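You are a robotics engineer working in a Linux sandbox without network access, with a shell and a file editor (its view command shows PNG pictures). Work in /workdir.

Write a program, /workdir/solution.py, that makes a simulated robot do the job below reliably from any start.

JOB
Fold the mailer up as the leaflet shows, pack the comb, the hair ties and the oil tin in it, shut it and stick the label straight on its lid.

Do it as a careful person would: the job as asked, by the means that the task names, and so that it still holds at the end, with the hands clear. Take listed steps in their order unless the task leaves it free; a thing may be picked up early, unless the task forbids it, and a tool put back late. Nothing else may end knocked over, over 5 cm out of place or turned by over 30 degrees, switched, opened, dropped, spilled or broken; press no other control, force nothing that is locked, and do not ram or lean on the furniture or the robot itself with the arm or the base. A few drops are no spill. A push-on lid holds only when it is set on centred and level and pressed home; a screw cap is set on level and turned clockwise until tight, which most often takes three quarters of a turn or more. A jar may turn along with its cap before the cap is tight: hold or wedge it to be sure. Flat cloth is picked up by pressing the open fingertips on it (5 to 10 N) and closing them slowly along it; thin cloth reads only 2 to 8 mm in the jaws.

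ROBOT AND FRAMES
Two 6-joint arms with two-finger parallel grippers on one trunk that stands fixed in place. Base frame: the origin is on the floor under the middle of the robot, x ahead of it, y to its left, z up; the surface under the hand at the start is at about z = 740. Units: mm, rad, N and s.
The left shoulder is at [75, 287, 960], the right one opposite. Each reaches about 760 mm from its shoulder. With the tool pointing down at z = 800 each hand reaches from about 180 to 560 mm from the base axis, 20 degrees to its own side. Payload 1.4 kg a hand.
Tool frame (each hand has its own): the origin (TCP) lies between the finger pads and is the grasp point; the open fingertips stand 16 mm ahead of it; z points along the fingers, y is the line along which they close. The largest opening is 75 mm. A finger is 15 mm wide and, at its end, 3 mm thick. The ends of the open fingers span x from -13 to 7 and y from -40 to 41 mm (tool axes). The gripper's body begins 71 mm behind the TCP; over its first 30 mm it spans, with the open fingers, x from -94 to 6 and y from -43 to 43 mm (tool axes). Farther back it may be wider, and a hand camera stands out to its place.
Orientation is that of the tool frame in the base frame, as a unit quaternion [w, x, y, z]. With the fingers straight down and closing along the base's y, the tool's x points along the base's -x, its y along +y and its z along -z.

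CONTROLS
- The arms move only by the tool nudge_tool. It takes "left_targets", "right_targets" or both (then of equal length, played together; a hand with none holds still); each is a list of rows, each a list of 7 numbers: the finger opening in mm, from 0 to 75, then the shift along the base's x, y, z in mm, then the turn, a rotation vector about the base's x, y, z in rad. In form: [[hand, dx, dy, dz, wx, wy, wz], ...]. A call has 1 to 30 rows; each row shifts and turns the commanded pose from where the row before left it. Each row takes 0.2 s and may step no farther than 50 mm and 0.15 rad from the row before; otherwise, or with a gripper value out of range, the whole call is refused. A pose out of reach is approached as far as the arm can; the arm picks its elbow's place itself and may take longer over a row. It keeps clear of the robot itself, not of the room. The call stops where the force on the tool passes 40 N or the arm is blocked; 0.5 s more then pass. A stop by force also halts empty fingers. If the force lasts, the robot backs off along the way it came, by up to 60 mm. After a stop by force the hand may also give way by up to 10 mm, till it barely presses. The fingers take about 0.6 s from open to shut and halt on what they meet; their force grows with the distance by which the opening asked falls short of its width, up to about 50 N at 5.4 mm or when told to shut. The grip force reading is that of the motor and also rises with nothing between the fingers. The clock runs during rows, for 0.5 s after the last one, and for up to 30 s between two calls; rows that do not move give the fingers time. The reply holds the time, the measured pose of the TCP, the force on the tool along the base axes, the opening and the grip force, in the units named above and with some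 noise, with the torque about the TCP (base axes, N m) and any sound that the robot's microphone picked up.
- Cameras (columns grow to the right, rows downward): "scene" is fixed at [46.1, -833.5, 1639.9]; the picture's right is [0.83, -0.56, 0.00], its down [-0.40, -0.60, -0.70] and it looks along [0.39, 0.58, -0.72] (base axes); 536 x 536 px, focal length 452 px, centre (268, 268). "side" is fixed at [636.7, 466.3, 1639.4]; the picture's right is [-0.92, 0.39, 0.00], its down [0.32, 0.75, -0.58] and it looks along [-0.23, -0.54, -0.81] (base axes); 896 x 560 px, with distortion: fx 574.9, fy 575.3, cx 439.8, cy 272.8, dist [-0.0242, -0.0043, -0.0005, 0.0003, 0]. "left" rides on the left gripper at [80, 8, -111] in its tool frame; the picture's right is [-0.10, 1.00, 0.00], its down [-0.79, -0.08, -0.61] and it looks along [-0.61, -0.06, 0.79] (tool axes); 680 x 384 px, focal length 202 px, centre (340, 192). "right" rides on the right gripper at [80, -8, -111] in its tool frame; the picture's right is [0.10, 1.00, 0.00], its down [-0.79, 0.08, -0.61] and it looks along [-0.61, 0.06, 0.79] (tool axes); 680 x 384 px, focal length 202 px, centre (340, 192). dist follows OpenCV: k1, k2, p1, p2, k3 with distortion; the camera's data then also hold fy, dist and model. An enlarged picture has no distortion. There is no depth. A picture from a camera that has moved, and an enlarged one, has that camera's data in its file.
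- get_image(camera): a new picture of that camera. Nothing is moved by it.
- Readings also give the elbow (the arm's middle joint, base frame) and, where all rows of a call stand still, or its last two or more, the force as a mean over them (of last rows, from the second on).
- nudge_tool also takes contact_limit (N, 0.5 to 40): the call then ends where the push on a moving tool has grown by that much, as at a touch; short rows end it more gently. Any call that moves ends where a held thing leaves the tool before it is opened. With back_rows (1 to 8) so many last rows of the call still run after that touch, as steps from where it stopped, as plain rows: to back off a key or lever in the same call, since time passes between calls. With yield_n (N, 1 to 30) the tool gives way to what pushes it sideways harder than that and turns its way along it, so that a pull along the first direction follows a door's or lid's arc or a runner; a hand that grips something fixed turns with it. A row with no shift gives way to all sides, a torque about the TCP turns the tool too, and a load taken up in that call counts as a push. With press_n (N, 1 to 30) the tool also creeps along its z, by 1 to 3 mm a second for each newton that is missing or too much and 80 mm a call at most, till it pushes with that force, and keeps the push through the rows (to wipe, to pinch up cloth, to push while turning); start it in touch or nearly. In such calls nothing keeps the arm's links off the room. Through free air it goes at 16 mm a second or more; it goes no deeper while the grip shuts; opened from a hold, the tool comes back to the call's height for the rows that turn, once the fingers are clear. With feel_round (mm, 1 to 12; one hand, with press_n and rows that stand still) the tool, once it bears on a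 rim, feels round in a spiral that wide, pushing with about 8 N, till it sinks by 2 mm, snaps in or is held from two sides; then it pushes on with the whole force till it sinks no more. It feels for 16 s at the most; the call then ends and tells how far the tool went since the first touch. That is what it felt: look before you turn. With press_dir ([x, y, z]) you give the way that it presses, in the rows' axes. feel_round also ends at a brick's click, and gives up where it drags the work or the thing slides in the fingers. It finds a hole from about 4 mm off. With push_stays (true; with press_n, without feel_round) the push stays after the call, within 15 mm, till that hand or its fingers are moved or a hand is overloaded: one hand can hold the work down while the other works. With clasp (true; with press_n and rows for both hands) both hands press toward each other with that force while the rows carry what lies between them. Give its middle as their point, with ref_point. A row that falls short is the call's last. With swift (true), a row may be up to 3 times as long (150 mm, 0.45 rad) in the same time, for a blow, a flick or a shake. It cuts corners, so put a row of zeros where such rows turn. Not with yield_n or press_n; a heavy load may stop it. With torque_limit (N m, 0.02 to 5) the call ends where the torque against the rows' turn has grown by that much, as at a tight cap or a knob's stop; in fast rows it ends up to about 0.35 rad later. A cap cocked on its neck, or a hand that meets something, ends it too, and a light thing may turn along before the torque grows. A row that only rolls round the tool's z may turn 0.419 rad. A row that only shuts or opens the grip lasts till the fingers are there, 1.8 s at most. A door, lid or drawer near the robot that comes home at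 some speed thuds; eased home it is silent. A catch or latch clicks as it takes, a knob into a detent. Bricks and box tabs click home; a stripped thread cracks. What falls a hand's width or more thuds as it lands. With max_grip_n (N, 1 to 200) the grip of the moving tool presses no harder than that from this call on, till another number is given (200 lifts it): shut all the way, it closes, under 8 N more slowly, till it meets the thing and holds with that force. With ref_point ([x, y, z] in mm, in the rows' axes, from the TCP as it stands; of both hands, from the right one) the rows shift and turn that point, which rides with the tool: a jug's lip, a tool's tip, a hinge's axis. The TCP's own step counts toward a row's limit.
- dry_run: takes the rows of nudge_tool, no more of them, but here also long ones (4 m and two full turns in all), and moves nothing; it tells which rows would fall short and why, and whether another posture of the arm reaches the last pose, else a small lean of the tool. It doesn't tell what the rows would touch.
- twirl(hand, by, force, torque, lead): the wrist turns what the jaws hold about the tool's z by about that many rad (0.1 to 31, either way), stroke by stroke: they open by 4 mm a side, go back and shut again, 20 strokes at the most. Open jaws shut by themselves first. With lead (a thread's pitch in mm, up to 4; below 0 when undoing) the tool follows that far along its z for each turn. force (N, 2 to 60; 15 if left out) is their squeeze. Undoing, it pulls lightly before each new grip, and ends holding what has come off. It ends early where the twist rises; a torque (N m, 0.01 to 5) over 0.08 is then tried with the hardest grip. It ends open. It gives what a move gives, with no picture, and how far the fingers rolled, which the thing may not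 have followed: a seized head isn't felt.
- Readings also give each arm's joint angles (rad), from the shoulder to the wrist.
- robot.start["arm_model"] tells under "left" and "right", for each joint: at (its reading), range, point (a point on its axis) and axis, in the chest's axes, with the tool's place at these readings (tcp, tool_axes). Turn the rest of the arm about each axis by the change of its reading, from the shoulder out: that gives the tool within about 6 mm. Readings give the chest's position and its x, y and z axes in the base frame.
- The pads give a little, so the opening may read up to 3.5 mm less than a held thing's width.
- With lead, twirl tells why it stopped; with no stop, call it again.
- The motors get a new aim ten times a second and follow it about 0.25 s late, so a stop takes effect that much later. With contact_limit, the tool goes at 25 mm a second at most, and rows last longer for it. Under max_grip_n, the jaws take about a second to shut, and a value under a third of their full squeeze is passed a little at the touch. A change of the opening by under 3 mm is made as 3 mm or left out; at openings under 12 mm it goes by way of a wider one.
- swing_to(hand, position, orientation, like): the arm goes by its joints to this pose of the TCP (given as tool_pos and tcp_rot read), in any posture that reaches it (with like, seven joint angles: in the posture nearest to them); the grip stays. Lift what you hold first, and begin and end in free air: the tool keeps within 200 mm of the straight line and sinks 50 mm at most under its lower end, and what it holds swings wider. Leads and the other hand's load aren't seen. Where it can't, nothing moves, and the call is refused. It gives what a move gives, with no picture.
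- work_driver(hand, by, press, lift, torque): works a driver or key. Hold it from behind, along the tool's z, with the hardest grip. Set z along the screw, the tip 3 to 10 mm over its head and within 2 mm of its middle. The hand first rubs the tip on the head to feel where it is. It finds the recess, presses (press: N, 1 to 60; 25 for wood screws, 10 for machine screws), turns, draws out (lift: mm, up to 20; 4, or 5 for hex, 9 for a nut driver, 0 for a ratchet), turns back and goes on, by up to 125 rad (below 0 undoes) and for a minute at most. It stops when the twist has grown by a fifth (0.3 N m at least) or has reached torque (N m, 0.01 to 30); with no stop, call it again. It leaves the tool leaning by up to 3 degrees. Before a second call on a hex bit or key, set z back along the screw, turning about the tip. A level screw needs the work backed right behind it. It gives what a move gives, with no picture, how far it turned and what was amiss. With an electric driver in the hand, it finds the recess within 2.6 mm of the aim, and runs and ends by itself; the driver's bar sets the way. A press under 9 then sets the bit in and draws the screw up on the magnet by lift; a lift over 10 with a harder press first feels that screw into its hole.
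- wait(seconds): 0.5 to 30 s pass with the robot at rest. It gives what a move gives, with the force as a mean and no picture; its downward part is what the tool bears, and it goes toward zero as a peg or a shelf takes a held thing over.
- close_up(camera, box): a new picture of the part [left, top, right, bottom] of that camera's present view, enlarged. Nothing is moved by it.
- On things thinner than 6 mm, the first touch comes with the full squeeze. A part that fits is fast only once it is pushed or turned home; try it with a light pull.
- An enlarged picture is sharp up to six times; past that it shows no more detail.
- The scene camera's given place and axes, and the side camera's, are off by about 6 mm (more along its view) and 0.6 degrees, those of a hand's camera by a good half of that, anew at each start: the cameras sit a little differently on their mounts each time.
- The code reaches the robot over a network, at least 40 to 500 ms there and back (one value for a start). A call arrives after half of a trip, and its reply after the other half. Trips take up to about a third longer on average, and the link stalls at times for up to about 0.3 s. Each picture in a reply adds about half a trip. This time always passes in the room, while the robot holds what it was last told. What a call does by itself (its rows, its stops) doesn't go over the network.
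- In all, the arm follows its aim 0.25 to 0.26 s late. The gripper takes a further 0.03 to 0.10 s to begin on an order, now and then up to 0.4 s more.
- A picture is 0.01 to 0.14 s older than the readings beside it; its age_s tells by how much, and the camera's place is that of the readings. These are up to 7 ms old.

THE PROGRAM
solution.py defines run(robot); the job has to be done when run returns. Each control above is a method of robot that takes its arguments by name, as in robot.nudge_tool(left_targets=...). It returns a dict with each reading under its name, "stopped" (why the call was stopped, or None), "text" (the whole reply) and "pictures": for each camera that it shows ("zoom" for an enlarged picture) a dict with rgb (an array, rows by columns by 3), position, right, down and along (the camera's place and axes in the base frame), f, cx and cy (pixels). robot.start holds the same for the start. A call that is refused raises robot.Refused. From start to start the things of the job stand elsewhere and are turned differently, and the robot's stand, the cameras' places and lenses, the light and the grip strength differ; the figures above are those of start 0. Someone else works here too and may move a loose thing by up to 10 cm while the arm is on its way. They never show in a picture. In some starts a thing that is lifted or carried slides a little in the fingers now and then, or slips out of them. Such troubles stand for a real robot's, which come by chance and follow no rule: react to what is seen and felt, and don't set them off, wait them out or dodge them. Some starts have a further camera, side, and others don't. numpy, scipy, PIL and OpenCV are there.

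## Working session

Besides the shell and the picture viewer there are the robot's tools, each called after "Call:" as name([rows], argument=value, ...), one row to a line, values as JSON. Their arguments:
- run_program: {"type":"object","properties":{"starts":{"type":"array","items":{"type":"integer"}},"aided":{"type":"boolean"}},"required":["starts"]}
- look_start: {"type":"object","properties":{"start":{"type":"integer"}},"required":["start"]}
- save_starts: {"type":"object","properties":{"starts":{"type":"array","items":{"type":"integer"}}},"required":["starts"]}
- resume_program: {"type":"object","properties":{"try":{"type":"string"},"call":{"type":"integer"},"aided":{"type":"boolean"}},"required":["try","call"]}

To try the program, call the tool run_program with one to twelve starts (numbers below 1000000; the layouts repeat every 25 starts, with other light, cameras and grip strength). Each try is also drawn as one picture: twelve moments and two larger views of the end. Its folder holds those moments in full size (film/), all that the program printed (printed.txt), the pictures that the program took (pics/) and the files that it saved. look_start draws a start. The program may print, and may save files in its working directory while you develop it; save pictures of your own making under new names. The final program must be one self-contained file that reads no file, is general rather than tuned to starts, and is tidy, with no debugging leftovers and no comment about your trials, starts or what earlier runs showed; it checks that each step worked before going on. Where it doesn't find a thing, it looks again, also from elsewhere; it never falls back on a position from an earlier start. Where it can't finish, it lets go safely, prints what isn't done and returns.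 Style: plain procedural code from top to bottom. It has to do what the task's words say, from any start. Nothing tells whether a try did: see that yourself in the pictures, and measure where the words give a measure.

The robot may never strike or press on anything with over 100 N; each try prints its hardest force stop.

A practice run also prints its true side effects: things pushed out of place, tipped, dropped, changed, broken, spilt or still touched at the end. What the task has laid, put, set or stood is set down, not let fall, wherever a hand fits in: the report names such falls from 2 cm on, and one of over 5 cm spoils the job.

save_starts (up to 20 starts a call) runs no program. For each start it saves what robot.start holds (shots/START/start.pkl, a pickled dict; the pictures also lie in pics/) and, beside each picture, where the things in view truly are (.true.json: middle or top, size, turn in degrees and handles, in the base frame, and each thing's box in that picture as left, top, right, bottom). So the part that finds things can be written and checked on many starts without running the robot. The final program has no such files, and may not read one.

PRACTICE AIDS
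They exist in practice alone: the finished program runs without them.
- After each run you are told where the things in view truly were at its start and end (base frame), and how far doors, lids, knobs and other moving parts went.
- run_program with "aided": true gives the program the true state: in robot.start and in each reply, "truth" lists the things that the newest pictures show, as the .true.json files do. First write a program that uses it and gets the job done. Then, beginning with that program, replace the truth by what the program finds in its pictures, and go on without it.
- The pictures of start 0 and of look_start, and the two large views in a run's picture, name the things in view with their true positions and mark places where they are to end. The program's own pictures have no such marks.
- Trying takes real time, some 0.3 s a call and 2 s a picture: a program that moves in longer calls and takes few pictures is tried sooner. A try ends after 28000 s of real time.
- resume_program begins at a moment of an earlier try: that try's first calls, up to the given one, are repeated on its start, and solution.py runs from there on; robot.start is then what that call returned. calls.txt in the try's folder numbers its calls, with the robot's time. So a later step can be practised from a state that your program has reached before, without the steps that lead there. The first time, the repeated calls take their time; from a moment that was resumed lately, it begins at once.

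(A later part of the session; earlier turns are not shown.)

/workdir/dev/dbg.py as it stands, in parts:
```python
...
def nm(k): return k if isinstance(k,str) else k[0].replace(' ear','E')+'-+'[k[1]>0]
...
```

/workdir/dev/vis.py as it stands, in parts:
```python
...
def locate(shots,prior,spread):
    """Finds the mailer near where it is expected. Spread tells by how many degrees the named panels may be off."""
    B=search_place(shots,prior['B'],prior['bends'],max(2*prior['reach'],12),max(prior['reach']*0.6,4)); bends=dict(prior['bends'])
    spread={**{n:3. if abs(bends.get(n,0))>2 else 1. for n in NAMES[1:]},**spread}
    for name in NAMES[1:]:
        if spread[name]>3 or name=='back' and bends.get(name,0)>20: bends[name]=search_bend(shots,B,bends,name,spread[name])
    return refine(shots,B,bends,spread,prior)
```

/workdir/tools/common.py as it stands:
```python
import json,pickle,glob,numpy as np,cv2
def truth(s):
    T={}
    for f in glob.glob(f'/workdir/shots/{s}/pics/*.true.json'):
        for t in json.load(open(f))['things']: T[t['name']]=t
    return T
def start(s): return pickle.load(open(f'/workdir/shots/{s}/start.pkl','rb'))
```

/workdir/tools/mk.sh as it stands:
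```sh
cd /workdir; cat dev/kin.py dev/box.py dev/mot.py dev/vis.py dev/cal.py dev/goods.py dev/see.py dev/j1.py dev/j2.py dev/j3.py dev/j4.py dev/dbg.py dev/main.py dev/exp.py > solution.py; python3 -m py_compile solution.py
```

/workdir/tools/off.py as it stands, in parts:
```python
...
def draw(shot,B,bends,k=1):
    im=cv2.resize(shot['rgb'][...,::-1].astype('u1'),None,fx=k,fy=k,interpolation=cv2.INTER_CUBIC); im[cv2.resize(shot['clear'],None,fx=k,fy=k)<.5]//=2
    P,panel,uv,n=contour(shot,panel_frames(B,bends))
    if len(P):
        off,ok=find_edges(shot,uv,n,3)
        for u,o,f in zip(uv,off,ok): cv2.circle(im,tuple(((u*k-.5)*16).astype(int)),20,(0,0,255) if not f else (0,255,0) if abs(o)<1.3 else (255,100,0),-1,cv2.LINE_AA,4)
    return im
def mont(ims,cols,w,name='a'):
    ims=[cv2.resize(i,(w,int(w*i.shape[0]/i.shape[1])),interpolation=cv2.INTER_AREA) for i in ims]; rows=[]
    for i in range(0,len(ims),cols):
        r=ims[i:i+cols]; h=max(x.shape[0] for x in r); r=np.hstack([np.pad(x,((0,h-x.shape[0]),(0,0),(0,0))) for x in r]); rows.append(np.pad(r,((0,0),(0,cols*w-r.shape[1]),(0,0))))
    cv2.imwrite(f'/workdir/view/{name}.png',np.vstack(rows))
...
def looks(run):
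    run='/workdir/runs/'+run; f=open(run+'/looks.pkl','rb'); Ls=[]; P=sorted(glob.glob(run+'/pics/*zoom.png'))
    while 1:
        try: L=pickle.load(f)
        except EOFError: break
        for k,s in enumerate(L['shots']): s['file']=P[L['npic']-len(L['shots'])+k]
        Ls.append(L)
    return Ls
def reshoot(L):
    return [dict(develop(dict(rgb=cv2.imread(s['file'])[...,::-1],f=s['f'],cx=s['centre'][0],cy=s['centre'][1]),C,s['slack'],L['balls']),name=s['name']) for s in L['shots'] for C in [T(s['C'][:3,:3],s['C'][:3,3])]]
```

```bash
cd /workdir && cat dev/vis.py tools/mock.py tools/log.py; ls runs | tail -20; nproc
```

```text
def cam_T(p): return T(A([p['right'],p['down'],p['along']]).T,p['position'])
def project(shot,P):
    """Pixels and depths of points."""
    C=shot['C']; d=(P-C[:3,3])@C[:3,:3]
    return shot['centre']+shot['f']*d[...,:2]/np.maximum(d[...,2:],1e-3),d[...,2]
def rays(shot,uv):
    d=(uv-shot['centre'])/shot['f']
    return np.concatenate([d,np.ones_like(d[...,:1])],-1)@shot['C'][:3,:3].T
def on_level(shot,uv,z):
    """Where the rays of these pixels meet the level z."""
    d=rays(shot,uv); o=shot['C'][:3,3]
    return o+d*(z-o[2])/np.minimum(d[...,2:],-1e-3)
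def sample(image,uv):
    uv=(uv-0.5).astype('f4')
    return cv2.remap(image,uv[...,0],uv[...,1],cv2.INTER_LINEAR)
def disc(radius): return cv2.getStructuringElement(cv2.MORPH_ELLIPSE,(2*int(radius)+1,)*2)
def develop(p,C,slack,balls=()):
    """Sorts a picture's pixels by hue into card (1), table (-1) and other things.
    Slack is how far the camera may be off, and the balls stand for the arms."""
    rgb=cv2.GaussianBlur(p['rgb'].astype('f4'),(0,0),0.6); red,green,blue=cv2.split(rgb); warm,yellow=red-green,green-blue
    wood=(warm>0.14*red+2)&(yellow>0.65*warm)&(yellow<1.6*warm)&(red<235)
    ratio=float(np.median(yellow[wood]/warm[wood])) if wood.sum()>3000 else 1.
    burnt=np.clip((red-232)/16,0,1); burnt*=cv2.GaussianBlur(burnt,(0,0),4)>0.33
    warm=np.maximum(warm,0.23*green*burnt)
    pink=0.66*ratio*warm-yellow; tint=np.minimum(pink,warm-0.07*red)/(red+30)
    wood=(pink<0)&(warm>0.08*red)&(yellow<2.2*ratio*warm)
    shot=dict(lens(p,C),rgb=rgb,slack=slack,pink=pink,tint=tint)
    hidden=cv2.morphologyEx(((tint<0)&~wood).astype('u1'),cv2.MORPH_OPEN,disc(2+2.3*p['f']/max(C[2,3]-TABLE,120)))
    arms=covered(shot,balls)
    return dict(shot,arms=arms,clear=1-(cv2.dilate(hidden,disc(3))|arms).astype('f4'),kind=((tint>0)-(wood&(hidden==0)).astype('f4'))*(1-arms))
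def lens(p,C): return dict(f=p['f'],centre=A(p['cx'],p['cy']),size=A(p['rgb'].shape[1::-1]),C=C)
def covered(shot,balls):
    """The part of the picture that these balls hide."""
    mask=np.zeros(shot['size'][::-1].astype(int),'u1')
    for *middle,radius in balls:
        uv,depth=project(shot,A(middle))
        if depth>radius+15: cv2.circle(mask,tuple(uv.astype(int)),int(shot['f']*radius/depth),1,-1)
    return mask
def first_hit(frames,eye,P):
    """How far along the rays from the eye to these points, as a share, the nearest card lies."""
    o=np.einsum('ki,kij->kj',eye-frames[:,:3,3],frames[:,:3,:3])[:,None]; d=(P-eye)@frames[:,:3,:3]
    t=(1.5-o[...,2])/(d[...,2]+1e-9)
    hit=(panel_at(o[...,:2]+t[...,None]*d[...,:2])==np.arange(len(frames))[:,None])&(t>0)
    return np.where(hit,t,np.inf).min(0)
def contour(shot,frames,only=slice(None)):
    """Where the picture should show the card's colour end: points, their panels, pixels and outward directions."""
    eye=shot['C'][:3,3]; panel,cut=RIM_PANEL[only],RIM_CUT[only]; M=frames[panel]
    P=np.einsum('nij,nj->ni',M[:,:3,:2],RIM[only])+M[:,:3,3]+1.5*M[:,:3,2]; out=np.einsum('nij,nj->ni',M[:,:3,:2],RIM_OUT[only])
    far=np.linalg.norm(P-eye,axis=1); view=(P-eye)/far[:,None]; facing=(view*M[:,:3,2]).sum(1)
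    face=-np.sign(facing)[:,None]*M[:,:3,2]; along=np.cross(face,out); across=np.cross(along,view)
    across*=(np.sign((across*out).sum(1))/np.linalg.norm(across,axis=1))[:,None]
    P=P+1.5*np.where(cut[:,None],face,across); pixel=far/shot['f']; aside=across*(2*pixel+1.5)[:,None]
    band=cut&(-3*(face*across).sum(1)>1.5*pixel)&(first_hit(frames,eye,P-3*face+out)>1-1/far)
    inside,beyond=np.isfinite(first_hit(frames,eye,P-aside)),np.isfinite(first_hit(frames,eye,P+aside-3*face*band[:,None]))
    shown=first_hit(frames,eye,P+out*band[:,None])>1-3/far
    near,back=shown&inside&(band|~beyond),shown&band&beyond
    P=np.vstack([P[near],(P-3*face)[back]]); across=np.vstack([across[near],-across[back]]); along=np.vstack([along[near],along[back]])
    uv,depth=project(shot,P); normal=(project(shot,P+along)[0]-uv)[:,::-1]*(1,-1)
    normal*=(np.sign(((project(shot,P+across)[0]-uv)*normal).sum(1))/(np.linalg.norm(normal,axis=1)+1e-9))[:,None]
    use=(depth>30)&(uv>4).all(1)&(uv<shot['size']-4).all(1)
    return P[use],np.r_[panel[near],panel[back]][use],uv[use],normal[use]
def edge_match(shot,uv,normal,width):
    """How well the card's colour ends within so many pixels of these places, from -1 to 1."""
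    inner,outer=uv-normal*width,uv+normal*width; kind=shot['kind']
    return np.minimum(sample(kind,inner),-sample(kind,outer)*0.7+0.3*sample(shot['clear'],outer))
def find_edges(shot,uv,normal,reach):
    """How far out along the normals the card's colour ends, and whether it does so within reach."""
    s=np.arange(-reach-4,reach+4.1,0.5); line=uv[:,None]+normal[:,None]*s[:,None]; side=normal[:,None,::-1]*(1,-1)
    tint,pink=(sum(sample(shot[k],line+side*j) for j in (-1.5,0,1.5))/3 for k in ('tint','pink'))
    inner=np.minimum(tint[:,:-16],tint[:,3:-13]); drop=1-np.minimum(tint[:,10:-6],tint[:,12:-4])/np.maximum(inner,1e-3)
    slope=tint[:,:-2]-tint[:,2:]; steepest=(slope[:,7:-7]>=slope[:,6:-8])&(slope[:,7:-7]>slope[:,8:-6])
    drop=np.where((inner>0.006)&(drop>0.62)&steepest&(sample(shot['clear'],line[:,8:-8])>0.5),np.minimum(drop,1.2),0)
    k=(drop/(1+(s[8:-8]/reach)**2)).argmax(1); i=np.arange(len(k))[:,None]; j=k[:,None]+np.arange(3,13)
    fall=np.maximum(pink[i,j]-pink[i,j+1],0)**2; sharp=fall.sum(1)>(0.014*sample(shot['rgb'],uv[None])[0,:,0])**2
    return (fall*(s[j]+0.25)).sum(1)/(fall.sum(1)+1e-9),(drop.max(1)>0)&sharp
def nudged(B,x,y,yaw): return T(Rz(yaw)@B[:3,:3],B[:3,3]+(x,y,0))
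def search_place(shots,B,bends,reach,turn):
    """The best place for the mailer on a grid so many mm and degrees round B."""
    step=max(4,reach/9); frames=panel_frames(B,bends); seen=[contour(shot,frames) for shot in shots]; best=-np.inf,B
    xy=np.mgrid[-reach:reach+1:step,-reach:reach+1:step].reshape(2,-1).T; shift=np.c_[xy,0*xy[:,0]]
    for yaw in np.linspace(-turn,turn,2*int(turn*2/step)+3):
        score=-4*(np.linalg.norm(xy,axis=1)/reach)**2-4*(yaw/turn)**2
        for shot,(P,_,_,normal) in zip(shots,seen):
            if len(P)<4: continue
            uv,depth=project(shot,((P[::2]-B[:3,3])@Rz(yaw).T+B[:3,3])+shift[:,None])
            score=score+edge_match(shot,uv,normal[::2],(0.8*step*shot['f']/np.maximum(depth,30))[...,None]).sum(1)
        if score.max()>best[0]: best=score.max(),nudged(B,*xy[score.argmax()],yaw)
    return best[1]
def agreement(shots,B,bends,name):
    """Edge points of this panel and those beyond it that the pictures bear out, less those that they gainsay."""
    frames=panel_frames(B,bends); moved=A([hangs_on(n,name) for n in NAMES])[RIM_PANEL]>0; score=0
    for shot in shots:
        _,_,uv,normal=contour(shot,frames,moved)
        if not len(uv): continue
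        off,found=find_edges(shot,uv,normal,5)
        score+=(found/(1+(off/4)**2)).sum()-0.35*(~found*sample(shot['clear'],uv[None])[0]).sum()
    return score
def search_bend(shots,B,bends,name,spread):
    step={'back':1.2,'lid':1.8}.get(name,4); turns=np.arange(-int(2.5*spread/step),int(2.5*spread/step)+1)*step; now=bends.get(name,0)
    return now+max(turns,key=lambda turn:agreement(shots,B,{**bends,name:now+turn},name)-(turn/spread)**2)
def refine(shots,B,bends,spread,prior,reaches=(8,5,3,3)):
    """Fits the mailer's place, its bends and the cameras to the edges. Prior holds what was expected of place and bends."""
    names=list(spread); count=3+len(names); moved=A([[hangs_on(n,m) for m in names] for n in NAMES]).reshape(len(NAMES),-1)
    sigma=np.r_[spread_of(prior),list(spread.values()),np.ravel([[*np.repeat(shot['slack'],3),0.4] for shot in shots])]
    x=np.zeros(len(sigma)); x[3:count]=[bends.get(n,0)-prior['bends'].get(n,0) for n in names]; shots=[dict(shot) for shot in shots]; bends=dict(bends)
    x[:3]=*(B[:2,3]-prior['B'][:2,3]),heading(prior['B'][:3,:3].T@B[:3,0]); degree=np.pi/180
    for reach in reaches:
        frames=panel_frames(B,bends); rows=[np.zeros((0,len(x)))]; offs=[[]]; panels=[[]]; shown=0
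        creases=[(pt(frames[NAMES.index(n)],(*PANELS[n][1],1.5)),frames[NAMES.index(n)][:3,:2]@(A(PANELS[n][2])[::-1]*(1,-1))) for n in names]
        for i,shot in enumerate(shots):
            P,panel,uv,normal=contour(shot,frames)
            if not len(P): continue
            off,found=find_edges(shot,uv,normal,reach); shown+=(found|(sample(shot['clear'],uv[None])[0]>0.5)).sum()
            P,panel,uv,normal,off=P[found],panel[found],uv[found],normal[found],off[found]; C=shot['C']
            g=np.c_[normal*shot['f'],-(normal*(uv-shot['centre'])).sum(1)]@C[:3,:3].T/project(shot,P)[1][:,None]
            D=np.zeros((len(P),len(x))); D[:,:2]=g[:,:2]; D[:,2]=np.cross(P-B[:3,3],g)[:,2]*degree
            for k,(o,axis) in enumerate(creases): D[:,3+k]=np.cross(P-o,g)@axis*degree*moved[panel,k]
            D[:,count+7*i:count+7*i+7]=np.c_[-g,np.cross(g,P-C[:3,3])*degree,np.ones(len(P))]
            rows.append(D); offs.append(off-x[count+7*i+6]); panels.append(panel)
        D,off=np.vstack(rows),np.concatenate(offs); dx=np.zeros(len(x))
        for width in (reach,reach/2,reach/4,reach/4):
            weight=0.5/(1+((off-D@dx)/width)**2)**2; H=(D.T*weight)@D+np.diag(sigma**-2)
            dx=np.linalg.solve(H,D.T@(weight*off)-x/sigma**2)
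        x+=dx; B=nudged(B,*dx[:3]); bends.update({n:bends.get(n,0)+d for n,d in zip(names,dx[3:])})
        for shot,d in zip(shots,dx[count:].reshape(-1,7)): shot['C']=T(rot(d[3:6]*degree)@shot['C'][:3,:3],shot['C'][:3,3]+d[:3])
    good=np.abs(off-D@dx)<1.3; cover=np.linalg.inv(H); doubt=np.sqrt(np.diag(cover))
    return dict(B=B,bends=bends,shots=shots,cover=cover,doubt=dict(zip(names,doubt[3:])),blur=np.hypot(np.hypot(*doubt[:2]),1.7*doubt[2]),count=good.sum(),share=good.sum()/max(shown,1),panels=np.concatenate(panels)[good])
def spread_of(prior): return prior['reach'],prior['reach'],prior['reach']/2
def heading(v): return np.degrees(np.arctan2(v[1],v[0]))
def top_view(shots,key,z,step=4):
    """What the pictures show on the level z, summed on a grid over the table; and the grid's points."""
    grid=np.dstack(np.meshgrid(np.arange(-100,1100,step),np.arange(-700,800,step),z)); total=0
    for shot in shots:
        uv,depth=project(shot,grid); total=total+sample(shot[key],uv)*(depth>30)
    return total.astype('f4'),grid
def search_blank(shots):
    """Where the flat blank lies, anywhere on the table."""
    view,grid=top_view(shots,'kind',TABLE+3); view=np.clip(view,-1,1); best=-np.inf,None
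    patch=np.dstack(np.mgrid[-280:281:4,-280:281:4][::-1])
    for yaw in range(0,360,4):
        inside=(panel_at(patch@Rz(yaw)[:2,:2]+(0,70))>=0).astype('u1')
        _,score,_,(col,row)=cv2.minMaxLoc(cv2.matchTemplate(view,2*inside.astype('f4')-cv2.dilate(inside,disc(6)),cv2.TM_CCORR))
        if score>best[0]: best=score,T(Rz(yaw),(*grid[row+70,col+70,:2],TABLE))@T(None,(0,-70,0))
    return best[1]
def locate(shots,prior,spread):
    """Finds the mailer near where it is expected. Spread tells by how many degrees the named panels may be off."""
    B=search_place(shots,prior['B'],prior['bends'],max(2*prior['reach'],12),max(prior['reach']*0.6,4)); bends=dict(prior['bends'])
    spread={**{n:3. if abs(bends.get(n,0))>2 else 1. for n in NAMES[1:]},**spread}
    for name in NAMES[1:]:
        if spread[name]>3 or name=='back' and bends.get(name,0)>20: bends[name]=search_bend(shots,B,bends,name,spread[name])
    return refine(shots,B,bends,spread,prior)
import sys,os; sys.path.insert(0,'/workdir/tools'); os.chdir('/tmp')
from common import *
exec(open('/workdir/solution.py').read())
np.set_printoptions(suppress=True,linewidth=200,precision=0)
VERB=os.environ.get('V'); W={}
PART=['tip']*10+['body']*3+['stalk']*2+['cam']+['motor']*2+['link']*7
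def fresh(): W.update(j=(99,),plat=999,arm=999,link=(999,),block=(999,))
def say(*a):
    if VERB or a[0] in('IK short','route','FAILED') or os.environ.get('S') and a[0]=='slide': print('  ',*a)
def play(tracks,rest=2,**k):
    for h,t in tracks.items():
        a=ARM[h]; Q=A([x[0] for x in t]); m=np.degrees(np.minimum(Q-a['lo'],a['hi']-Q)).min(0)
        W['j']=min(W['j'],(round(m.min()),h[0],int(m.argmin())+1)); g=k.get('max_grip_n',200); who=sys._getframe(2).f_code.co_name
        a.update(q=Q[-1],qd=Q[-1],w=t[-1][1],push=t[-1][2],pivot=t[-1][3])
        if who=='take_up' and t[-1][1]==0: S['w']=SIZES[sys._getframe(2).f_locals['name']][1]
        elif t[-1][1]>3 and h=='left': S['w']=0
        S['r'][h+'_width']=max(t[-1][1],50 if g==13 else 2.5,S.get('w',0)*(h=='left')); S['time']+=0.2*(len(t)+rest)/len(tracks)+.7
        ld=a['load']; a['load']=[]; C,r=spheres(h,Q,a['w']); a['load']=ld; o=OTHER[h]; D,s=spheres(o,ARM[o]['q'][None],ARM[o]['w'])
        W['plat']=min(W['plat'],(distance(C,[PLATFORM])-r).min())
        if len(tracks)==1: W['arm']=min(W['arm'],((np.linalg.norm(C[:,:,None]-D[0],axis=-1)-s).min(-1)-r).min())
        for n,b in [(n,(S['B']@panel_frame(n,S['bends']),(*p[3].min(0),0),(*p[3].max(0),3))) for n,p in PANELS.items()]+[('table',(np.eye(4),(-999,-999,0),(1999,999,740)))]:
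            d=(distance(C,[b])-r)[:,10:].min(0); W['link']=min(W['link'],(round(d.min()),h[0],PART[10+d.argmin()],nm(n)))
        for n,b in zip(('feeder','label','leaflet'),S['blocks']):
            d=(distance(C,[b])-r).min(0); W['block']=min(W['block'],(round(d.min()),h[0],PART[d.argmin()],n))
    return True
def rep(tag,h,*a):
    who=sys._getframe(1).f_code.co_name
    if VERB or W['j'][0]<2 or W['plat']<24 or W['arm']<8 or W['block'][0]<10 and 'label' not in who or W['link'][0]<int(os.environ.get('L',-99)):
        print('  %-22s'%(who+':'+tag),h[0],np.degrees(ARM[h]['q']) if VERB else '','j%s plat %d arm %d link %s block %s'%(W['j'],W['plat'],W['arm'],W['link'],W['block']))
    fresh()
GOOD={('front',18):24,('front',48):54,('front',80):88,('back',35):42,('back',78):84,('flap',45):50,('lid',70):91,('flap',80):88}
def look(expected={},free=(),reach=8):
    for n,(g,_) in expected.items():
        k=n if isinstance(n,str) else n[0]; S['bends'][n]=GOOD.get((k,g),{('back ear',70):88,('front ear',70):88,('wing',45):56,('wing',90):101,('outer',70):90,('outer',85):90}.get((k,g),g))
    S['time']+=1.3; return S['B']
def find(name,near=None,free=()): return near if near is not None else S['goods'][name]
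def hold(s): S['time']+=s
def trim(*a,**k): pass
def mark(*a): pass
def label_truth(*a): pass
def snaps(*a): return []
def see_label(F): return np.eye(4)
def to_end(): S['B']=station(393,-30,-55); S['bends']={**UP,'lid':90,'flap':90,**side_bends(1,90,90,90),**side_bends(-1,90,90,90),**{(n,s):90 for n in ('wing','front ear','back ear') for s in (1,-1)}}
def goods_truth(*a): pass
def rp(tag,h): rep(tag,h)
_ps=press_side
def press_side(h,y): _ps(h,y); S['clicks']+=2
def init(s):
    class R: start=globals()['start'](s); Refused=KeyError
    S.clear(); setup(R); t=truth(s); P=lambda n:station(*t[n]['centre'][:2],t[n]['yaw']); S['B']=P('mailer'); S['time']=0
    for h in HANDS: q,e=solve(h,REST[h]['G']); ARM[h].update(q=q,qd=q)
    S['goods']={n:P(n) for n in GOODS}; find_feeder(P('label')); fresh()
if __name__=='__main__':
    names=sys.argv[1].split(';' if ';' in sys.argv[1] else ',')
    for s in map(int,sys.argv[2:]):
        init(s); t0=time.process_time(); print('layout',s)
        try:
            for n in names: eval(n if '(' in n else n+'()')
        except RuntimeError as e: print('  FAILED',e,[f.name for f in traceback.extract_tb(e.__traceback__)][1:])
        if VERB or os.environ.get('S'): print('  cpu %.0f time %.0f'%(time.process_time()-t0,S['time']),[np.r_[F[:2,3],heading(F[:3,0])] for F in S['goods'].values()])
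import sys,glob,re
# usage: log.py run[_startS] [from-regex [to-regex]] ; brief unless a range is given
pat=sys.argv[1]
for d in sorted(glob.glob('/workdir/runs/%s*'%pat)):
    try: L=open(d+'/out.txt').read().split('\n')
    except OSError: continue
    print('==',d.split('/')[-1])
    if len(sys.argv)>2:
        on=False
        for l in L:
            if not on and re.search(sys.argv[2],l): on=True
            elif on and len(sys.argv)>3 and re.search(sys.argv[3],l): break
            if not on or not l: continue
            m=re.search(r'LOOK\d+ \w+ r\d+ n\d+ s(\S+) b\S+ mv \[(.*?)\] err \[(.*?)\] (.*)',l)
            if m and not m[4] and max(abs(int(v)) for v in (m[2]+' '+m[3]).split())<3: continue
            print(re.sub(r' +',' ',re.sub(r'\[ +','[',l))[:210])
    else:
        o=[]
        for l in L:
            m=re.match(r'(\S+) MARK (.*) cpu (\d+)',l)
            if m: o.append('|%s %s'%(m[1],m[2].replace('the ','')[:10]))
            m=re.search(r'^(\S+) LOOK\d+ \w+ r(\d+) n(\d+) s(\S+) b(\S+) mv \[(.*?)\] err \[(.*?)\]',l)
            if m and (max(abs(int(v)) for v in m[7].split())>3 or float(m[4])<.65): o.append('{%s s%s err %s}'%(m[1].split('/')[0],m[4],','.join(m[7].split())))
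            if re.search('FAILED|IK short|STOPPED|LABEL end|out of reach| IN ',l): o.append('{'+re.sub(r' +',' ',l)[:200 if 'FAILED' in l else 60]+'}')
        print(' '.join(o))
069_start22
070_start22
071_start0
071_start13
071_start3
071_start9
073_start100
073_start108
073_start109
073_start113
074_start105
074_start108
074_start109
074_start113
074_start122
074_start123
075_start113
076_start113
077_start113
078_start113
2
```

```bash
cd /workdir && sh tools/mk.sh; grep -h MARK runs/074_start113/out.txt runs/074_start108/out.txt; python3 tools/log.py 074_start113 'MARK the back wall' 'MARK the right ears' | cut -c1-220; cat tools/off.py | head -60
```

```text
0/0 MARK finding the things cpu 0 13:57:37
69/106 MARK putting the goods aside cpu 7 14:00:21
125/197 MARK the front wall cpu 9 14:01:52
239/395 MARK the back wall cpu 14 14:07:07
337/572 MARK the right ears cpu 19 14:11:33
380/681 MARK the right side cpu 23 14:14:56
0/0 MARK finding the things cpu 0 13:58:17
69/105 MARK putting the goods aside cpu 7 14:00:45
155/242 MARK the front wall cpu 11 14:03:07
253/430 MARK the back wall cpu 15 14:07:56
== 074_start113
239/395 MARK the back wall cpu 14 14:07:07
245/407 LOOK19 scrilesi r8 n727 s0.83 b1.1 mv [0 0 0] err [0 1 0] frontE+ -0(1)/-14 frontE- -0(1)/-14
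247/413 wall r [57 -61 39] e [-1 0 -3] F [0 1 5] w 2.5 o [-1 -3 0] B [0 1 -1] fw=88 lfe=-14 rfe=-14
248/416 dragged r [60 -60 41] e [2 1 -1] F [0 4 -2] w 2.5 o [-1 -3 0] B [4 2 -1] fw=88 lfe=-14 rfe=-14
252/416 LOOK20 scrilesi r8 n657 s0.83 b1.1 mv [4 3 -1] err [0 1 0] frontE+ -1(1)/-14 frontE- -0(1)/-14
253/419 tipped r [67 -61 53] e [5 2 -1] F [0 0 -3] w 2.5 o [-1 -3 0] B [3 -1 0] fw=87 lfe=-14 rfe=-14 row=3
255/426 round l [-118 191 43] e [1 -2 1] F [0 0 0] w 39.4 o [4 2 0] B [2 -1 0] fw=87 rfe=-14 row=3
257/432 down l [-118 186 31] e [-1 -4 -2] F [-2 1 2] w 2.5 o [3 -3 -2] B [2 -5 0] fw=90 llw=22 lid=4 rfe=-14
265/439 LOOK21 scrilesi r8 n647 s0.76 b1.1 mv [2 -3 0] err [-1 2 0] frontE- -0(1)/-14
267/446 STOPPED stopped in row 10 (right hand): the arm was blocked; the commanded pose is now the measure
268/448 STOPPED stopped in row 4 (right hand): the arm was blocked; the commanded pose is now the measured
269/450 STOPPED stopped in row 4 (right hand): the arm was blocked; the commanded pose is now the measured
269/450 anchor r [-59 23 4] e [0 0 0] F [1 -1 5] w 0.0 o [0 0 0] B [0 -1 0] bw=6 fw=88 lfe=-14 llw=22
273/450 LOOK22 scrilesi r8 n598 s0.75 b1.1 mv [0 0 0] err [-1 1 0] frontE- -0(1)/-14
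274/459 TEXT ['the right forearm leant on something, up to 4 N']
275/466 raised l [-124 58 133] e [-4 2 -3] F [-2 6 0] w 2.8 o [-1 -1 3] B [0 -2 0] bw=86 fw=88 lfe=-14 llw=2 lid=4 tf=-4
278/474 let go l [-179 139 110] e [0 1 -1] F [2 -3 2] w 29.4 o [0 1 3] B [42 35 14] bw=43 fw=88 lfe=-14 llw=6
284/476 LOOK23 scrilesi r8 n117 s0.13 b1.7 mv [5 21 5] err [-40 -5 -9] back 43(1)/42 frontE- 0(1)/-14
288/476 LOOK24 scrilesi r55 n706 s0.75 b1.2 mv [42 35 14] err [-1 0 1] back 42(0)/42 frontE- -0(1)/-14
290/490 RESYNC 10.9
296/492 LOOK25 scrilesi r8 n625 s0.76 b1.1 mv [0 0 0] err [-1 0 1] frontE+ -0(1)/-14 frontE- -0(1)/-14
298/499 wall r [56 -61 40] e [-2 0 -2] F [1 -1 3] w 2.5 o [0 1 3] B [1 0 -1] bw=42 fw=88 lfe=-14 llw=6 rfe=-14
299/502 dragged r [57 -61 43] e [-1 -1 0] F [0 3 0] w 2.5 o [0 1 3] B [0 0 0] bw=40 fw=87 lfe=-14 llw=6 rfe=-14
307/511 LOOK26 scrilesi r8 n846 s0.79 b1.1 mv [0 1 0] err [0 1 1] frontE+ -1(1)/-14
309/518 anchor r [197 -9 -1] e [-2 -1 -4] F [0 -1 28] w 57.4 o [1 1 4] B [0 -1 -1] bw=40 fw=87 llw=6 rfe=-14
313/518 LOOK27 scrilesi r8 n600 s0.78 b1.1 mv [0 -1 0] err [0 1 1] frontE+ -1(0)/-14
315/531 under l [19 106 29] e [-1 2 -3] F [-1 -3 1] w 0.0 o [-2 -1 -4] B [0 -1 -1] bw=49 llw=8 rfe=-14
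316/536 pushed l [17 21 40] e [-3 3 -2] F [1 4 5] w 0.0 o [-2 -1 -4] B [0 -1 0] bw=137 fw=87 lbe=-2 rbe=-2 rfe=-14
317/538 press l [16 20 35] e [-4 4 -4] F [0 3 12] w 0.0 o [-2 -1 -4] B [0 -1 0] bw=142 fw=87 lbe=-10 rbe=-10 rfe=-14
322/546 press 16 l [16 17 30] e [-4 1 -9] F [2 1 14] w 0.0 o [-2 -2 -5] B [0 -1 0] bw=148 fw=87 lbe=-26 rbe=-26 rfe=-14
324/560 held l [17 15 31] e [-3 2 -4] F [-1 1 7] w 0.0 o [-2 -2 -5] B [0 -1 0] bw=148 fw=87 lbe=-28 rbe=-28 rfe=-14
329/572 done l [-149 140 182] e [1 0 2] F [1 0 -1] w 0.0 o [1 -1 -9] B [0 -1 0] lbe=-14 llw=8 rbe=-14 rfe=-14
333/572 LOOK28 scrilesi r8 n731 s0.68 b1.1 mv [0 0 0] err [0 1 0] back 87(0) frontE+ -1(1)/-14 backE+ 0(1)/-14 backE- -0(1)/-14
337/572 LOOK29 scrilesi r8 n875 s0.90 b1.0 mv [0 0 0] err [0 1 0] frontE+ -14(0)/-14 backE+ -13(1)/-14 frontE- -14(1) backE- -13(0)/-14
import sys; sys.path.insert(0,'/workdir/tools')
from common import *
exec(open('/workdir/solution.py').read())
np.set_printoptions(suppress=True,linewidth=200,precision=1)
class R_: start=start(22)
setup(R_)
def say(*a): print(*a)
def draw(shot,B,bends,k=1):
    im=cv2.resize(shot['rgb'][...,::-1].astype('u1'),None,fx=k,fy=k,interpolation=cv2.INTER_CUBIC); im[cv2.resize(shot['clear'],None,fx=k,fy=k)<.5]//=2
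    P,panel,uv,n=contour(shot,panel_frames(B,bends))
    if len(P):
        off,ok=find_edges(shot,uv,n,3)
        for u,o,f in zip(uv,off,ok): cv2.circle(im,tuple(((u*k-.5)*16).astype(int)),20,(0,0,255) if not f else (0,255,0) if abs(o)<1.3 else (255,100,0),-1,cv2.LINE_AA,4)
    return im
def mont(ims,cols,w,name='a'):
    ims=[cv2.resize(i,(w,int(w*i.shape[0]/i.shape[1])),interpolation=cv2.INTER_AREA) for i in ims]; rows=[]
    for i in range(0,len(ims),cols):
        r=ims[i:i+cols]; h=max(x.shape[0] for x in r); r=np.hstack([np.pad(x,((0,h-x.shape[0]),(0,0),(0,0))) for x in r]); rows.append(np.pad(r,((0,0),(0,cols*w-r.shape[1]),(0,0))))
    cv2.imwrite(f'/workdir/view/{name}.png',np.vstack(rows))
import glob
def looks(run):
    run='/workdir/runs/'+run; f=open(run+'/looks.pkl','rb'); Ls=[]; P=sorted(glob.glob(run+'/pics/*zoom.png'))
    while 1:
        try: L=pickle.load(f)
        except EOFError: break
        for k,s in enumerate(L['shots']): s['file']=P[L['npic']-len(L['shots'])+k]
        Ls.append(L)
    return Ls
def reshoot(L):
    return [dict(develop(dict(rgb=cv2.imread(s['file'])[...,::-1],f=s['f'],cx=s['centre'][0],cy=s['centre'][1]),C,s['slack'],L['balls']),name=s['name']) for s in L['shots'] for C in [T(s['C'][:3,:3],s['C'][:3,3])]]
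```

```bash
cd /workdir && python3 tools/log.py 074_start108 'MARK the back wall' 'MARK the right ears' | cut -c1-220; ls runs/074_start108/film; python3 tools/log.py 074_start109 'MARK the right ears' | cut -c1-200 | head -60
```

```text
== 074_start108
253/430 MARK the back wall cpu 15 14:07:56
259/442 LOOK16 scrilesi r8 n587 s0.84 b0.9 mv [0 0 0] err [0 -1 0] frontE+ -0(1)/-15 frontE- -0(0)/-15
261/448 wall r [57 -61 42] e [-1 0 0] F [1 -1 3] w 2.6 o [-1 -3 1] B [0 1 0] fw=88 lfe=-15 rfe=-15
262/450 dragged r [59 -62 42] e [1 -1 -1] F [-1 -3 -1] w 2.6 o [-1 -3 1] B [3 0 -1] fw=88 lfe=-15 rfe=-15
266/450 LOOK17 scrilesi r8 n539 s0.83 b0.9 mv [3 -1 -1] err [0 -1 0] frontE+ -0(1)/-15 frontE- 0(1)/-15
267/454 tipped r [68 -58 53] e [4 1 -1] F [-1 -2 -1] w 2.6 o [-1 -3 1] B [2 3 0] fw=87 lfe=-15 rfe=-15 row=3
269/460 round l [-117 193 43] e [2 0 2] F [-1 1 1] w 40.5 o [3 2 -1] B [2 3 0] fw=87 rfe=-15 row=3
271/466 down l [-118 188 31] e [-1 -2 -1] F [-1 0 1] w 2.6 o [1 -3 0] B [0 -1 0] bw=2 fw=90 llw=22 lid=3 rfe=-15
279/474 LOOK18 scrilesi r8 n483 s0.67 b0.9 mv [1 -2 0] err [0 0 0] frontE- -0(1)/-15
281/481 anchor r [-56 10 -7] e [2 -10 -10] F [0 -1 24] w 0.0 o [1 -4 -1] B [1 1 0] bw=6 fw=89 lfe=-15 llw=22
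285/481 LOOK19 scrilesi r8 n432 s0.62 b0.9 mv [0 0 0] err [-1 -1 0] frontE- -0(1)/-15
289/481 LOOK20 scrilesi r55 n417 s0.60 b1.0 mv [0 0 0] err [-1 -1 0] frontE- -0(1)/-15
291/499 raised l [-123 56 133] e [-3 1 -3] F [1 6 0] w 2.7 o [2 -10 -10] B [1 1 0] bw=88 fw=89 lfe=-15 llw=2 lid=3
294/506 let go l [-178 138 109] e [2 0 -1] F [1 -1 -2] w 29.6 o [1 -10 -10] B [1 1 0] bw=44 fw=89 lfe=-15 llw=7
300/510 LOOK21 scrilesi r8 n500 s0.69 b0.9 mv [1 -1 0] err [1 -1 0] back 43(0)/43 frontE- -0(1)/-15
305/517 LOOK22 scrilesi r8 n631 s0.69 b0.9 mv [0 0 0] err [1 -1 0] frontE+ -0(1)/-15
307/524 anchor r [197 -9 -3] e [-2 -1 -6] F [1 0 26] w 57.9 o [1 0 0] B [-1 1 0] llw=7 rfe=-15
311/524 LOOK23 scrilesi r8 n486 s0.63 b0.9 mv [0 0 0] err [1 -1 0] frontE+ -1(1)/-15
315/524 LOOK24 scrilesi r55 n460 s0.61 b0.9 mv [0 0 0] err [1 -1 0] frontE+ -1(1)/-15
317/538 TEXT ['the left forearm leant on something, up to 10 N']
317/538 under l [15 129 43] e [-5 25 11] F [-3 -1 3] w 0.0 o [-2 -1 -6] B [2 1 0] bw=41 llw=10 rfe=-15 row=3 rwt=6
318/544 TEXT ['the left forearm leant on something, up to 10 N']
318/544 pushed l [17 20 41] e [-3 2 -1] F [-1 3 3] w 0.0 o [-2 -1 -6] B [-1 1 0] bw=137 fw=88 lbe=-2 rbe=-2 rfe=-15
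319/546 press l [16 19 35] e [-4 3 -4] F [-2 2 11] w 0.0 o [-2 -1 -6] B [-1 1 0] bw=141 fw=88 lbe=-9 rbe=-9 rfe=-15
325/555 press 17 l [15 15 29] e [-5 -1 -10] F [1 1 12] w 0.0 o [-1 -1 -7] B [-1 1 0] bw=148 fw=88 lbe=-28 rbe=-28 rfe=-15
327/570 held l [16 14 30] e [-4 1 -5] F [-2 3 10] w 0.0 o [-1 -1 -7] B [-1 1 0] bw=148 fw=88 lbe=-29 rbe=-29 rfe=-15
332/582 done l [-149 141 181] e [1 1 1] F [1 0 -1] w 0.0 o [2 3 1] B [-1 1 0] lbe=-14 llw=10 rbe=-14 rfe=-15
336/582 LOOK25 scrilesi r8 n629 s0.61 b0.9 mv [0 0 0] err [1 -1 0] back 88(0) frontE+ -0(1)/-15 backE+ -0(1)/-14 backE- -0(1)/-14
340/582 LOOK26 scrilesi r55 n616 s0.60 b0.9 mv [0 0 0] err [0 -1 0] back 88(0) frontE+ -0(1)/-15 backE+ -0(1)/-14 backE- -0(1)/-14
345/591 LOOK27 scrilesi r8 n641 s0.61 b0.9 mv [-15 -3 1] err [0 -2 0] back 88(0)/88 frontE+ 0(1)/-15 frontE- 0(1)/-15 backE- -0(1)/-14
349/591 LOOK28 scrilesi r55 n622 s0.59 b1.0 mv [-15 -3 1] err [0 -2 0] back 88(0)/88 frontE+ 0(1)/-15 frontE- -0(1)/-15 backE- -0(1)/-14
354/599 LOOK29 scrilesi r8 n582 s0.60 b0.9 mv [-15 -3 1] err [0 -2 0] back 88(0) frontE+ 0(1)/-15 backE+ -0(1)/-14 backE- -0(1)/-14
358/599 LOOK30 scrilesi r55 n573 s0.59 b0.9 mv [-15 -3 1] err [0 -2 0] back 88(0) frontE+ 0(1)/-15 backE+ -0(1)/-14 backE- -0(1)/-14
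363/609 LOOK31 scrilesi r8 n571 s0.59 b0.9 mv [-15 -3 1] err [0 -2 0] back 88(0)/88 frontE+ -0(1)/-15 frontE- -0(1)/-15 backE- -0(1)/-14
367/609 LOOK32 scrilesi r55 n560 s0.59 b1.0 mv [-15 -3 1] err [0 -2 0] back 88(1)/88 frontE+ -0(1)/-15 frontE- -0(1)/-15 backE- -0(1)/-14
367/609 FAILED the back wall the mailer is not to be seen ['raise_back', 'bend', 'look', 'insist']
00_0s.png
01_25s.png
02_61s.png
03_95s.png
04_120s.png
05_157s.png
06_199s.png
07_251s.png
08_324s.png
09_401s.png
10_502s.png
11_613s.png
== 074_start109
447/584 MARK the right ears cpu 25 14:12:38
455/602 wall l [-59 -61 39] e [-1 0 -3] F [0 0 3] w 2.4 o [2 0 1] B [-1 1 -1] bw=86 fw=88 lbe=-12 lfe=-14 llw=9 rfe=-14
457/608 dragged l [-59 -59 38] e [-1 1 -4] F [0 0 14] w 2.4 o [1 1 1] B [-1 4 0] bw=83 fw=88 lbe=-12 lfe=-14 llw=9 rfe=-14
463/617 at r [138 89 22] e [6 7 1] F [4 2 2] w 0.0 o [-1 0 -4] B [-1 1 0] bw=83 fw=88 lfe=-14 rbe=-16
466/634 held r [53 36 36] e [-11 4 12] F [2 -2 3] w 0.0 o [-1 0 -4] B [-1 1 0] bw=78 fw=88 lfe=-14 rbe=148 rfe=-14
468/640 off r [135 26 41] e [-2 3 4] F [-1 -1 -2] w 0.0 o [-1 0 -4] B [-1 1 0] fw=88 lfe=-14 rbe=87 rfe=-14
473/647 LOOK44 scrilesi r8 n473 s0.89 b1.2 mv [0 0 0] err [1 -1 0] backE+ 91(9)
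477/647 LOOK45 scrilesi r8 n478 s0.90 b1.2 mv [0 0 0] err [1 -1 0] backE+ 92(8)
481/647 LOOK46 scrilesi r8 n477 s0.89 b1.2 mv [0 0 0] err [1 -1 0] backE+ 93(14)
485/647 LOOK47 scrilesi r8 n477 s0.89 b1.2 mv [0 0 0] err [1 -1 0] backE+ 71(28)
488/661 at r [130 79 23] e [-3 -2 2] F [1 1 2] w 0.0 o [-1 0 -4] B [-1 1 0] bw=78 fw=88 lfe=-14 rbe=87
491/677 held r [53 40 34] e [-9 4 10] F [3 -2 1] w 0.0 o [-1 1 -4] B [-1 1 0] bw=75 fw=88 lfe=-14 rbe=151 rfe=-14
493/683 off r [135 26 43] e [-2 2 5] F [-2 0 -2] w 0.0 o [-1 1 -4] B [-1 1 0] fw=88 lfe=-14 rbe=90 rfe=-14
498/690 LOOK48 scrilesi r8 n456 s0.83 b1.2 mv [0 0 0] err [1 -1 0] backE+ 18(1)
501/700 at r [132 80 22] e [-1 -1 2] F [0 1 1] w 0.0 o [-1 1 -4] B [-1 1 0] bw=75 fw=88 lfe=-14 rbe=90
504/717 held r [51 44 34] e [-8 5 11] F [2 -1 1] w 0.0 o [-1 1 -4] B [-1 1 0] bw=73 fw=88 lfe=-14 rbe=154 rfe=-14
506/723 off r [135 24 40] e [-2 1 1] F [-1 0 -2] w 0.0 o [-1 1 -4] B [-1 1 0] fw=88 lfe=-14 rbe=92 rfe=-14
512/731 LOOK49 scrilesi r8 n491 s0.90 b1.2 mv [0 0 0] err [1 -1 0] backE+ 93(6)
516/731 LOOK50 scrilesi r8 n480 s0.90 b1.2 mv [0 0 0] err [1 -1 0] backE+ 100(6)
520/731 LOOK51 scrilesi r8 n485 s0.89 b1.2 mv [0 0 0] err [1 -1 0] backE+ 97(6)
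524/731 LOOK52 scrilesi r8 n474 s0.89 b1.2 mv [0 0 0] err [1 -1 0] backE+ 99(8)
526/739 dragged l [-60 -64 38] e [-2 -4 -4] F [0 0 16] w 2.4 o [1 1 5] B [0 -1 -1] bw=74 fw=88 lbe=-12 lfe=-14 llw=9 rfe=-14
532/747 at r [128 -82 36] e [1 2 2] F [2 -2 1] w 0.0 o [-2 -4 -4] B [0 1 -1] bw=74 fw=88 lfe=-14 rbe=92 rfe=-14
534/760 held r [61 -37 40] e [-5 -5 3] F [2 0 1] w 0.0 o [-2 -4 -4] B [0 1 -1] bw=74 fw=88 lfe=-14 rbe=92 rfe=150
536/764 off r [136 -20 51] e [0 3 4] F [-1 2 -1] w 0.0 o [-2 -4 -4] B [0 1 -1] fw=88 lfe=-14 rbe=92 rfe=89
541/768 LOOK54 scrilesi r8 n603 s0.88 b1.2 mv [0 0 0] err [0 -2 1] frontE+ 70(28)/89
545/768 LOOK55 scrilesi r8 n600 s0.88 b1.2 mv [0 0 0] err [0 -1 1] frontE+ 70(28)/89
549/768 LOOK56 scrilesi r8 n612 s0.88 b1.2 mv [0 0 0] err [0 -1 1] frontE+ 70(28)/89
553/768 LOOK57 scrilesi r8 n603 s0.86 b1.2 mv [0 0 0] err [0 -2 1] frontE+ 70(28)/89
555/778 at r [128 -83 36] e [0 1 1] F [1 -2 1] w 0.0 o [-2 -4 -4] B [0 2 -1] bw=74 fw=88 lfe=-14 rbe=92 rfe=89
557/792 held r [58 -41 40] e [-6 -6 3] F [1 -1 1] w 0.0 o [-2 -4 -4] B [0 2 -1] bw=74 fw=88 lfe=-14 rbe=92 rfe=157
559/796 off r [136 -20 50] e [0 3 3] F [-1 2 -2] w 0.0 o [-2 -4 -4] B [0 2 -1] fw=88 lfe=-14 rbe=92 rfe=94
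564/800 LOOK58 scrilesi r8 n600 s0.89 b1.2 mv [0 0 0] err [0 -2 1] frontE+ 70(28)/94
568/800 LOOK59 scrilesi r8 n599 s0.88 b1.2 mv [0 0 0] err [0 -2 1] frontE+ 70(28)/94
572/800 LOOK60 scrilesi r8 n604 s0.87 b1.2 mv [0 0 0] err [0 -2 1] frontE+ 70(28)/94
576/800 LOOK61 scrilesi r8 n594 s0.88 b1.2 mv [0 0 0] err [0 -2 1] frontE+ 70(28)/94
578/810 at r [127 -85 36] e [-1 -1 2] F [2 -2 0] w 0.0 o [-2 -4 -4] B [0 2 -1] bw=74 fw=88 lfe=-14 rbe=92 rfe=94
580/823 held r [57 -48 38] e [-5 -10 2] F [2 -2 1] w 0.0 o [-2 -4 -5] B [0 2 -1] bw=74 fw=88 lbe=-12 lfe=-14 rbe=92 rfe=165
582/827 off r [134 -22 49] e [-3 2 2] F [-1 1 0] w 0.0 o [-2 -4 -5] B [0 2 -1] fw=88 lfe=-14 rbe=92 rfe=99
587/831 LOOK62 scrilesi r8 n594 s0.87 b1.2 mv [0 0 0] err [0 -1 0] frontE+ 70(28)/99
591/831 LOOK63 scrilesi r8 n608 s0.87 b1.2 mv [0 0 0] err [0 -2 1] frontE+ 70(28)/99
595/831 LOOK64 scrilesi r8 n595 s0.87 b1.2 mv [0 0 0] err [0 -1 1] frontE+ 70(28)/99
599/831 LOOK65 scrilesi r8 n598 s0.88 b1.2 mv [0 0 0] err [0 -1 0] frontE+ 70(28)/99
599/831 FAILED the right ears the right front ear will not stay in ['<lambda>', 'fold_ears', 'insist']
```

```bash
cd /workdir && cat > /tmp/a.py <<'E'
exec(open('/workdir/tools/off.py').read())
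Ls=looks('074_start108')
for k in (19,24,28):
    L=Ls[k]; sh=reshoot(L); b=dict(L['bends0']); 
    for s in (1,-1):
        b['front ear',s]=-14
        if k>20: b['back ear',s]=-12
    fit=locate(sh,dict(B=L['B0'],bends=b,reach=L['wide']),L['spread']); print(k,fit['share'],fit['count'],fit['blur'])
E
python3 /tmp/a.py; python3 - <<'E'
import cv2,numpy as np
a=[cv2.imread('/workdir/runs/074_start108/film/%s.png'%n) for n in ('10_502s','11_613s')]
print(a[0].shape); cv2.imwrite('/workdir/view/a.png',np.hstack(a))
E
sed -n 315,320p runs/074_start108/calls.txt | cut -c1-300; cat shots/108/pics/*scene.true.json | python3 -c "
import json,sys
d=json.load(sys.stdin)
print(type(d), [ (t['name'],t.get('centre')) for t in (d if isinstance(d,list) else d['things'])])"
```

```text
19 0.7052469135802469 457 0.9452201506603876
24 0.6251287332646756 607 0.9107458028694625
28 0.5657754010695187 529 0.9385996295457234
(400, 640, 3)
315 527.7 s close_up
316 532.1 s nudge_tool
317 538.5 s nudge_tool
318 544.4 s nudge_tool
319 546.2 s nudge_tool
320 547.7 s nudge_tool
<class 'dict'> [('mailer', [292.0, -73.0, 741.0]), ('comb', [252.0, 272.0, 748.0]), ('mailer inside', None), ('hair ties', [445.0, 343.0, 748.0]), ('oil tin', [319.0, 370.0, 749.0]), ('label', [487.0, -290.0, 815.0]), ('mailer left lid wing', [371.0, 126.0, 741.0]), ('label feeder', [529.0, -299.0, 777.0]), ('mailer left back ear', [291.0, 79.0, 741.0]), ('mailer tuck flap', [506.0, 89.0, 741.0]), ('mailer right inner wall', [414.0, -234.0, 741.0]), ('mailer right front ear', [293.0, -224.0, 741.0]), ('mailer lid', [437.0, 37.0, 741.0]), ('mailer right wall top', [393.0, -206.0, 741.0]), ('mailer left inner wall', [171.0, 89.0, 741.0]), ('mailer left wall top', [192.0, 61.0, 741.0])]
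```

View /workdir/view/a.png

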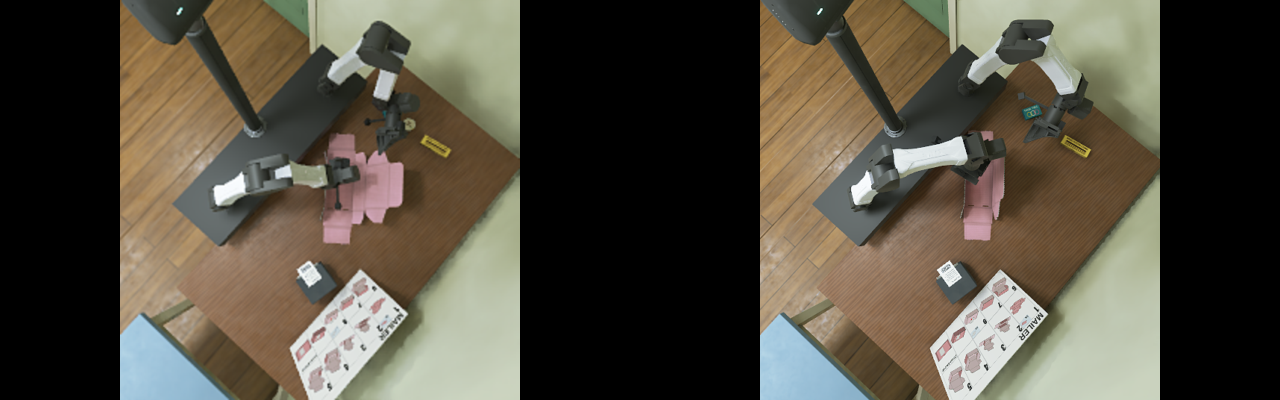

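```bash
cd /workdir && cat > /tmp/a.py <<'E'
exec(open('/workdir/tools/off.py').read())
Ls=looks('074_start108'); ims=[]
for k in (24,28):
    L=Ls[k]; sh=reshoot(L); b=dict(L['bends0']); 
    for s in (1,-1):
        b['front ear',s]=-14
        if k>20: b['back ear',s]=-12
    fit=locate(sh,dict(B=L['B0'],bends=b,reach=L['wide']),L['spread']); print(k,fit['share'],fit['count'],fit['blur'],{nm(n):round(a) for n,a in fit['bends'].items()},L['tb'])
    ims+=[draw(s,fit['B'],fit['bends']) for s in fit['shots']]
mont(ims,4,420)
E
python3 /tmp/a.py; V=1 python3 tools/mock.py 'clear_table,raise_front,raise_back' 8 | sed -n '/pull_back:tipped/,$p' | cut -c1-200
```

```text
24 0.6251287332646756 607 0.9107458028694625 {'front': 89, 'back': 77, 'lid': 0, 'flap': 0, 'frontE+': -15, 'backE+': -11, 'outer+': 0, 'top+': 0, 'inner+': 0, 'wing+': 0, 'frontE-': -15, 'backE-': -9, 'outer-': 0, 'top-': 0, 'inner-': 0, 'wing-': 7} {('wing', -1): 9.5, ('back ear', -1): -13.9, 'flap': -1.0, ('inner', 1): 0.4, ('front ear', 1): -15.0, 'lid': 0.1, ('top', 1): -0.4, ('outer', 1): 0.0, ('back ear', 1): -13.9, ('wing', 1): 1.2}
28 0.5657754010695187 529 0.9385996295457234 {'front': 89, 'back': 75, 'lid': 0, 'flap': 0, 'frontE+': -15, 'backE+': -11, 'outer+': 0, 'top+': 0, 'inner+': 0, 'wing+': 0, 'frontE-': -16, 'backE-': -10, 'outer-': 0, 'top-': 0, 'inner-': 0, 'wing-': 9} {('wing', -1): 9.5, ('back ear', -1): -13.9, 'flap': -1.0, ('front ear', 1): -15.0, 'lid': 0.1, ('top', 1): -0.4, ('outer', 1): 0.1, 'front': 88.4, ('back ear', 1): -13.9, ('wing', 1): 1.3}
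  pull_back:tipped       r [ 35.  34. 101.  44.  60. -93.] j(25, 'r', 6) plat 128 arm 258 link (59, 'r', 'cam', 'frontE+') block (89, 'r', 'cam', 'feeder')
  pull_back:round        l [-22.  42. 129. -22.  29.  34.] j(22, 'l', 4) plat 85 arm 255 link (61, 'l', 'body', 'table') block (392, 'l', 'tip', 'leaflet')
  pull_back:down         l [-22.  45. 134. -39.  29.  35.] j(27, 'l', 5) plat 106 arm 280 link (41, 'l', 'cam', 'table') block (96, 'r', 'cam', 'feeder')
  anchor:anchor          r [ 51.  45. 100.   9.  64. -70.] j(26, 'r', 6) plat 101 arm 150 link (35, 'r', 'cam', 'front') block (108, 'r', 'cam', 'feeder')
  pull_back:raised       l [  2. -21. 164. -12.  47. -33.] j(11, 'l', 3) plat 62 arm 39 link (38, 'l', 'cam', 'table') block (398, 'l', 'tip', 'leaflet')
  pull_back:let go       l [-33.  19. 145.  -0.  12. -33.] j(10, 'l', 5) plat 50 arm 43 link (45, 'l', 'cam', 'table') block (399, 'l', 'tip', 'leaflet')
  anchor:anchor          r [ 26.  64.  58.  58.  90. -12.] j(16, 'r', 4) plat 101 arm 125 link (35, 'r', 'cam', 'front') block (59, 'r', 'motor', 'leaflet')
  overbend_back:under    l [  6.  64.  74.  49.  24. -30.] j(15, 'l', 5) plat 46 arm 140 link (-5, 'l', 'body', 'lid') block (234, 'l', 'tip', 'leaflet')
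  overbend_back:pushed   l [23. 41. 99. 31. 61. 19.] j(23, 'l', 5) plat 136 arm 79 link (-34, 'l', 'motor', 'flap') block (209, 'l', 'motor', 'leaflet')
  overbend_back:press    l [25. 41. 99. 31. 63. 20.] j(57, 'l', 4) plat 133 arm 76 link (52, 'l', 'body', 'lid') block (205, 'l', 'motor', 'leaflet')
  overbend_back:press 21 l [25. 41. 99. 31. 63. 20.] j(57, 'l', 4) plat 133 arm 76 link (54, 'l', 'body', 'lid') block (205, 'l', 'motor', 'leaflet')
  overbend_back:held     l [26. 41. 98. 32. 65. 21.] j(56, 'l', 4) plat 130 arm 72 link (55, 'l', 'body', 'lid') block (200, 'l', 'motor', 'leaflet')
  overbend_back:done     l [-21.  26. 105.  63.  31. -16.] j(17, 'r', 4) plat 87 arm 77 link (-32, 'l', 'body', 'lid') block (59, 'r', 'motor', 'leaflet')
  cpu 3 time 343 [array([555., 455.,  10.]), array([345., 455.,  10.]), array([435., 455.,  10.])]
```

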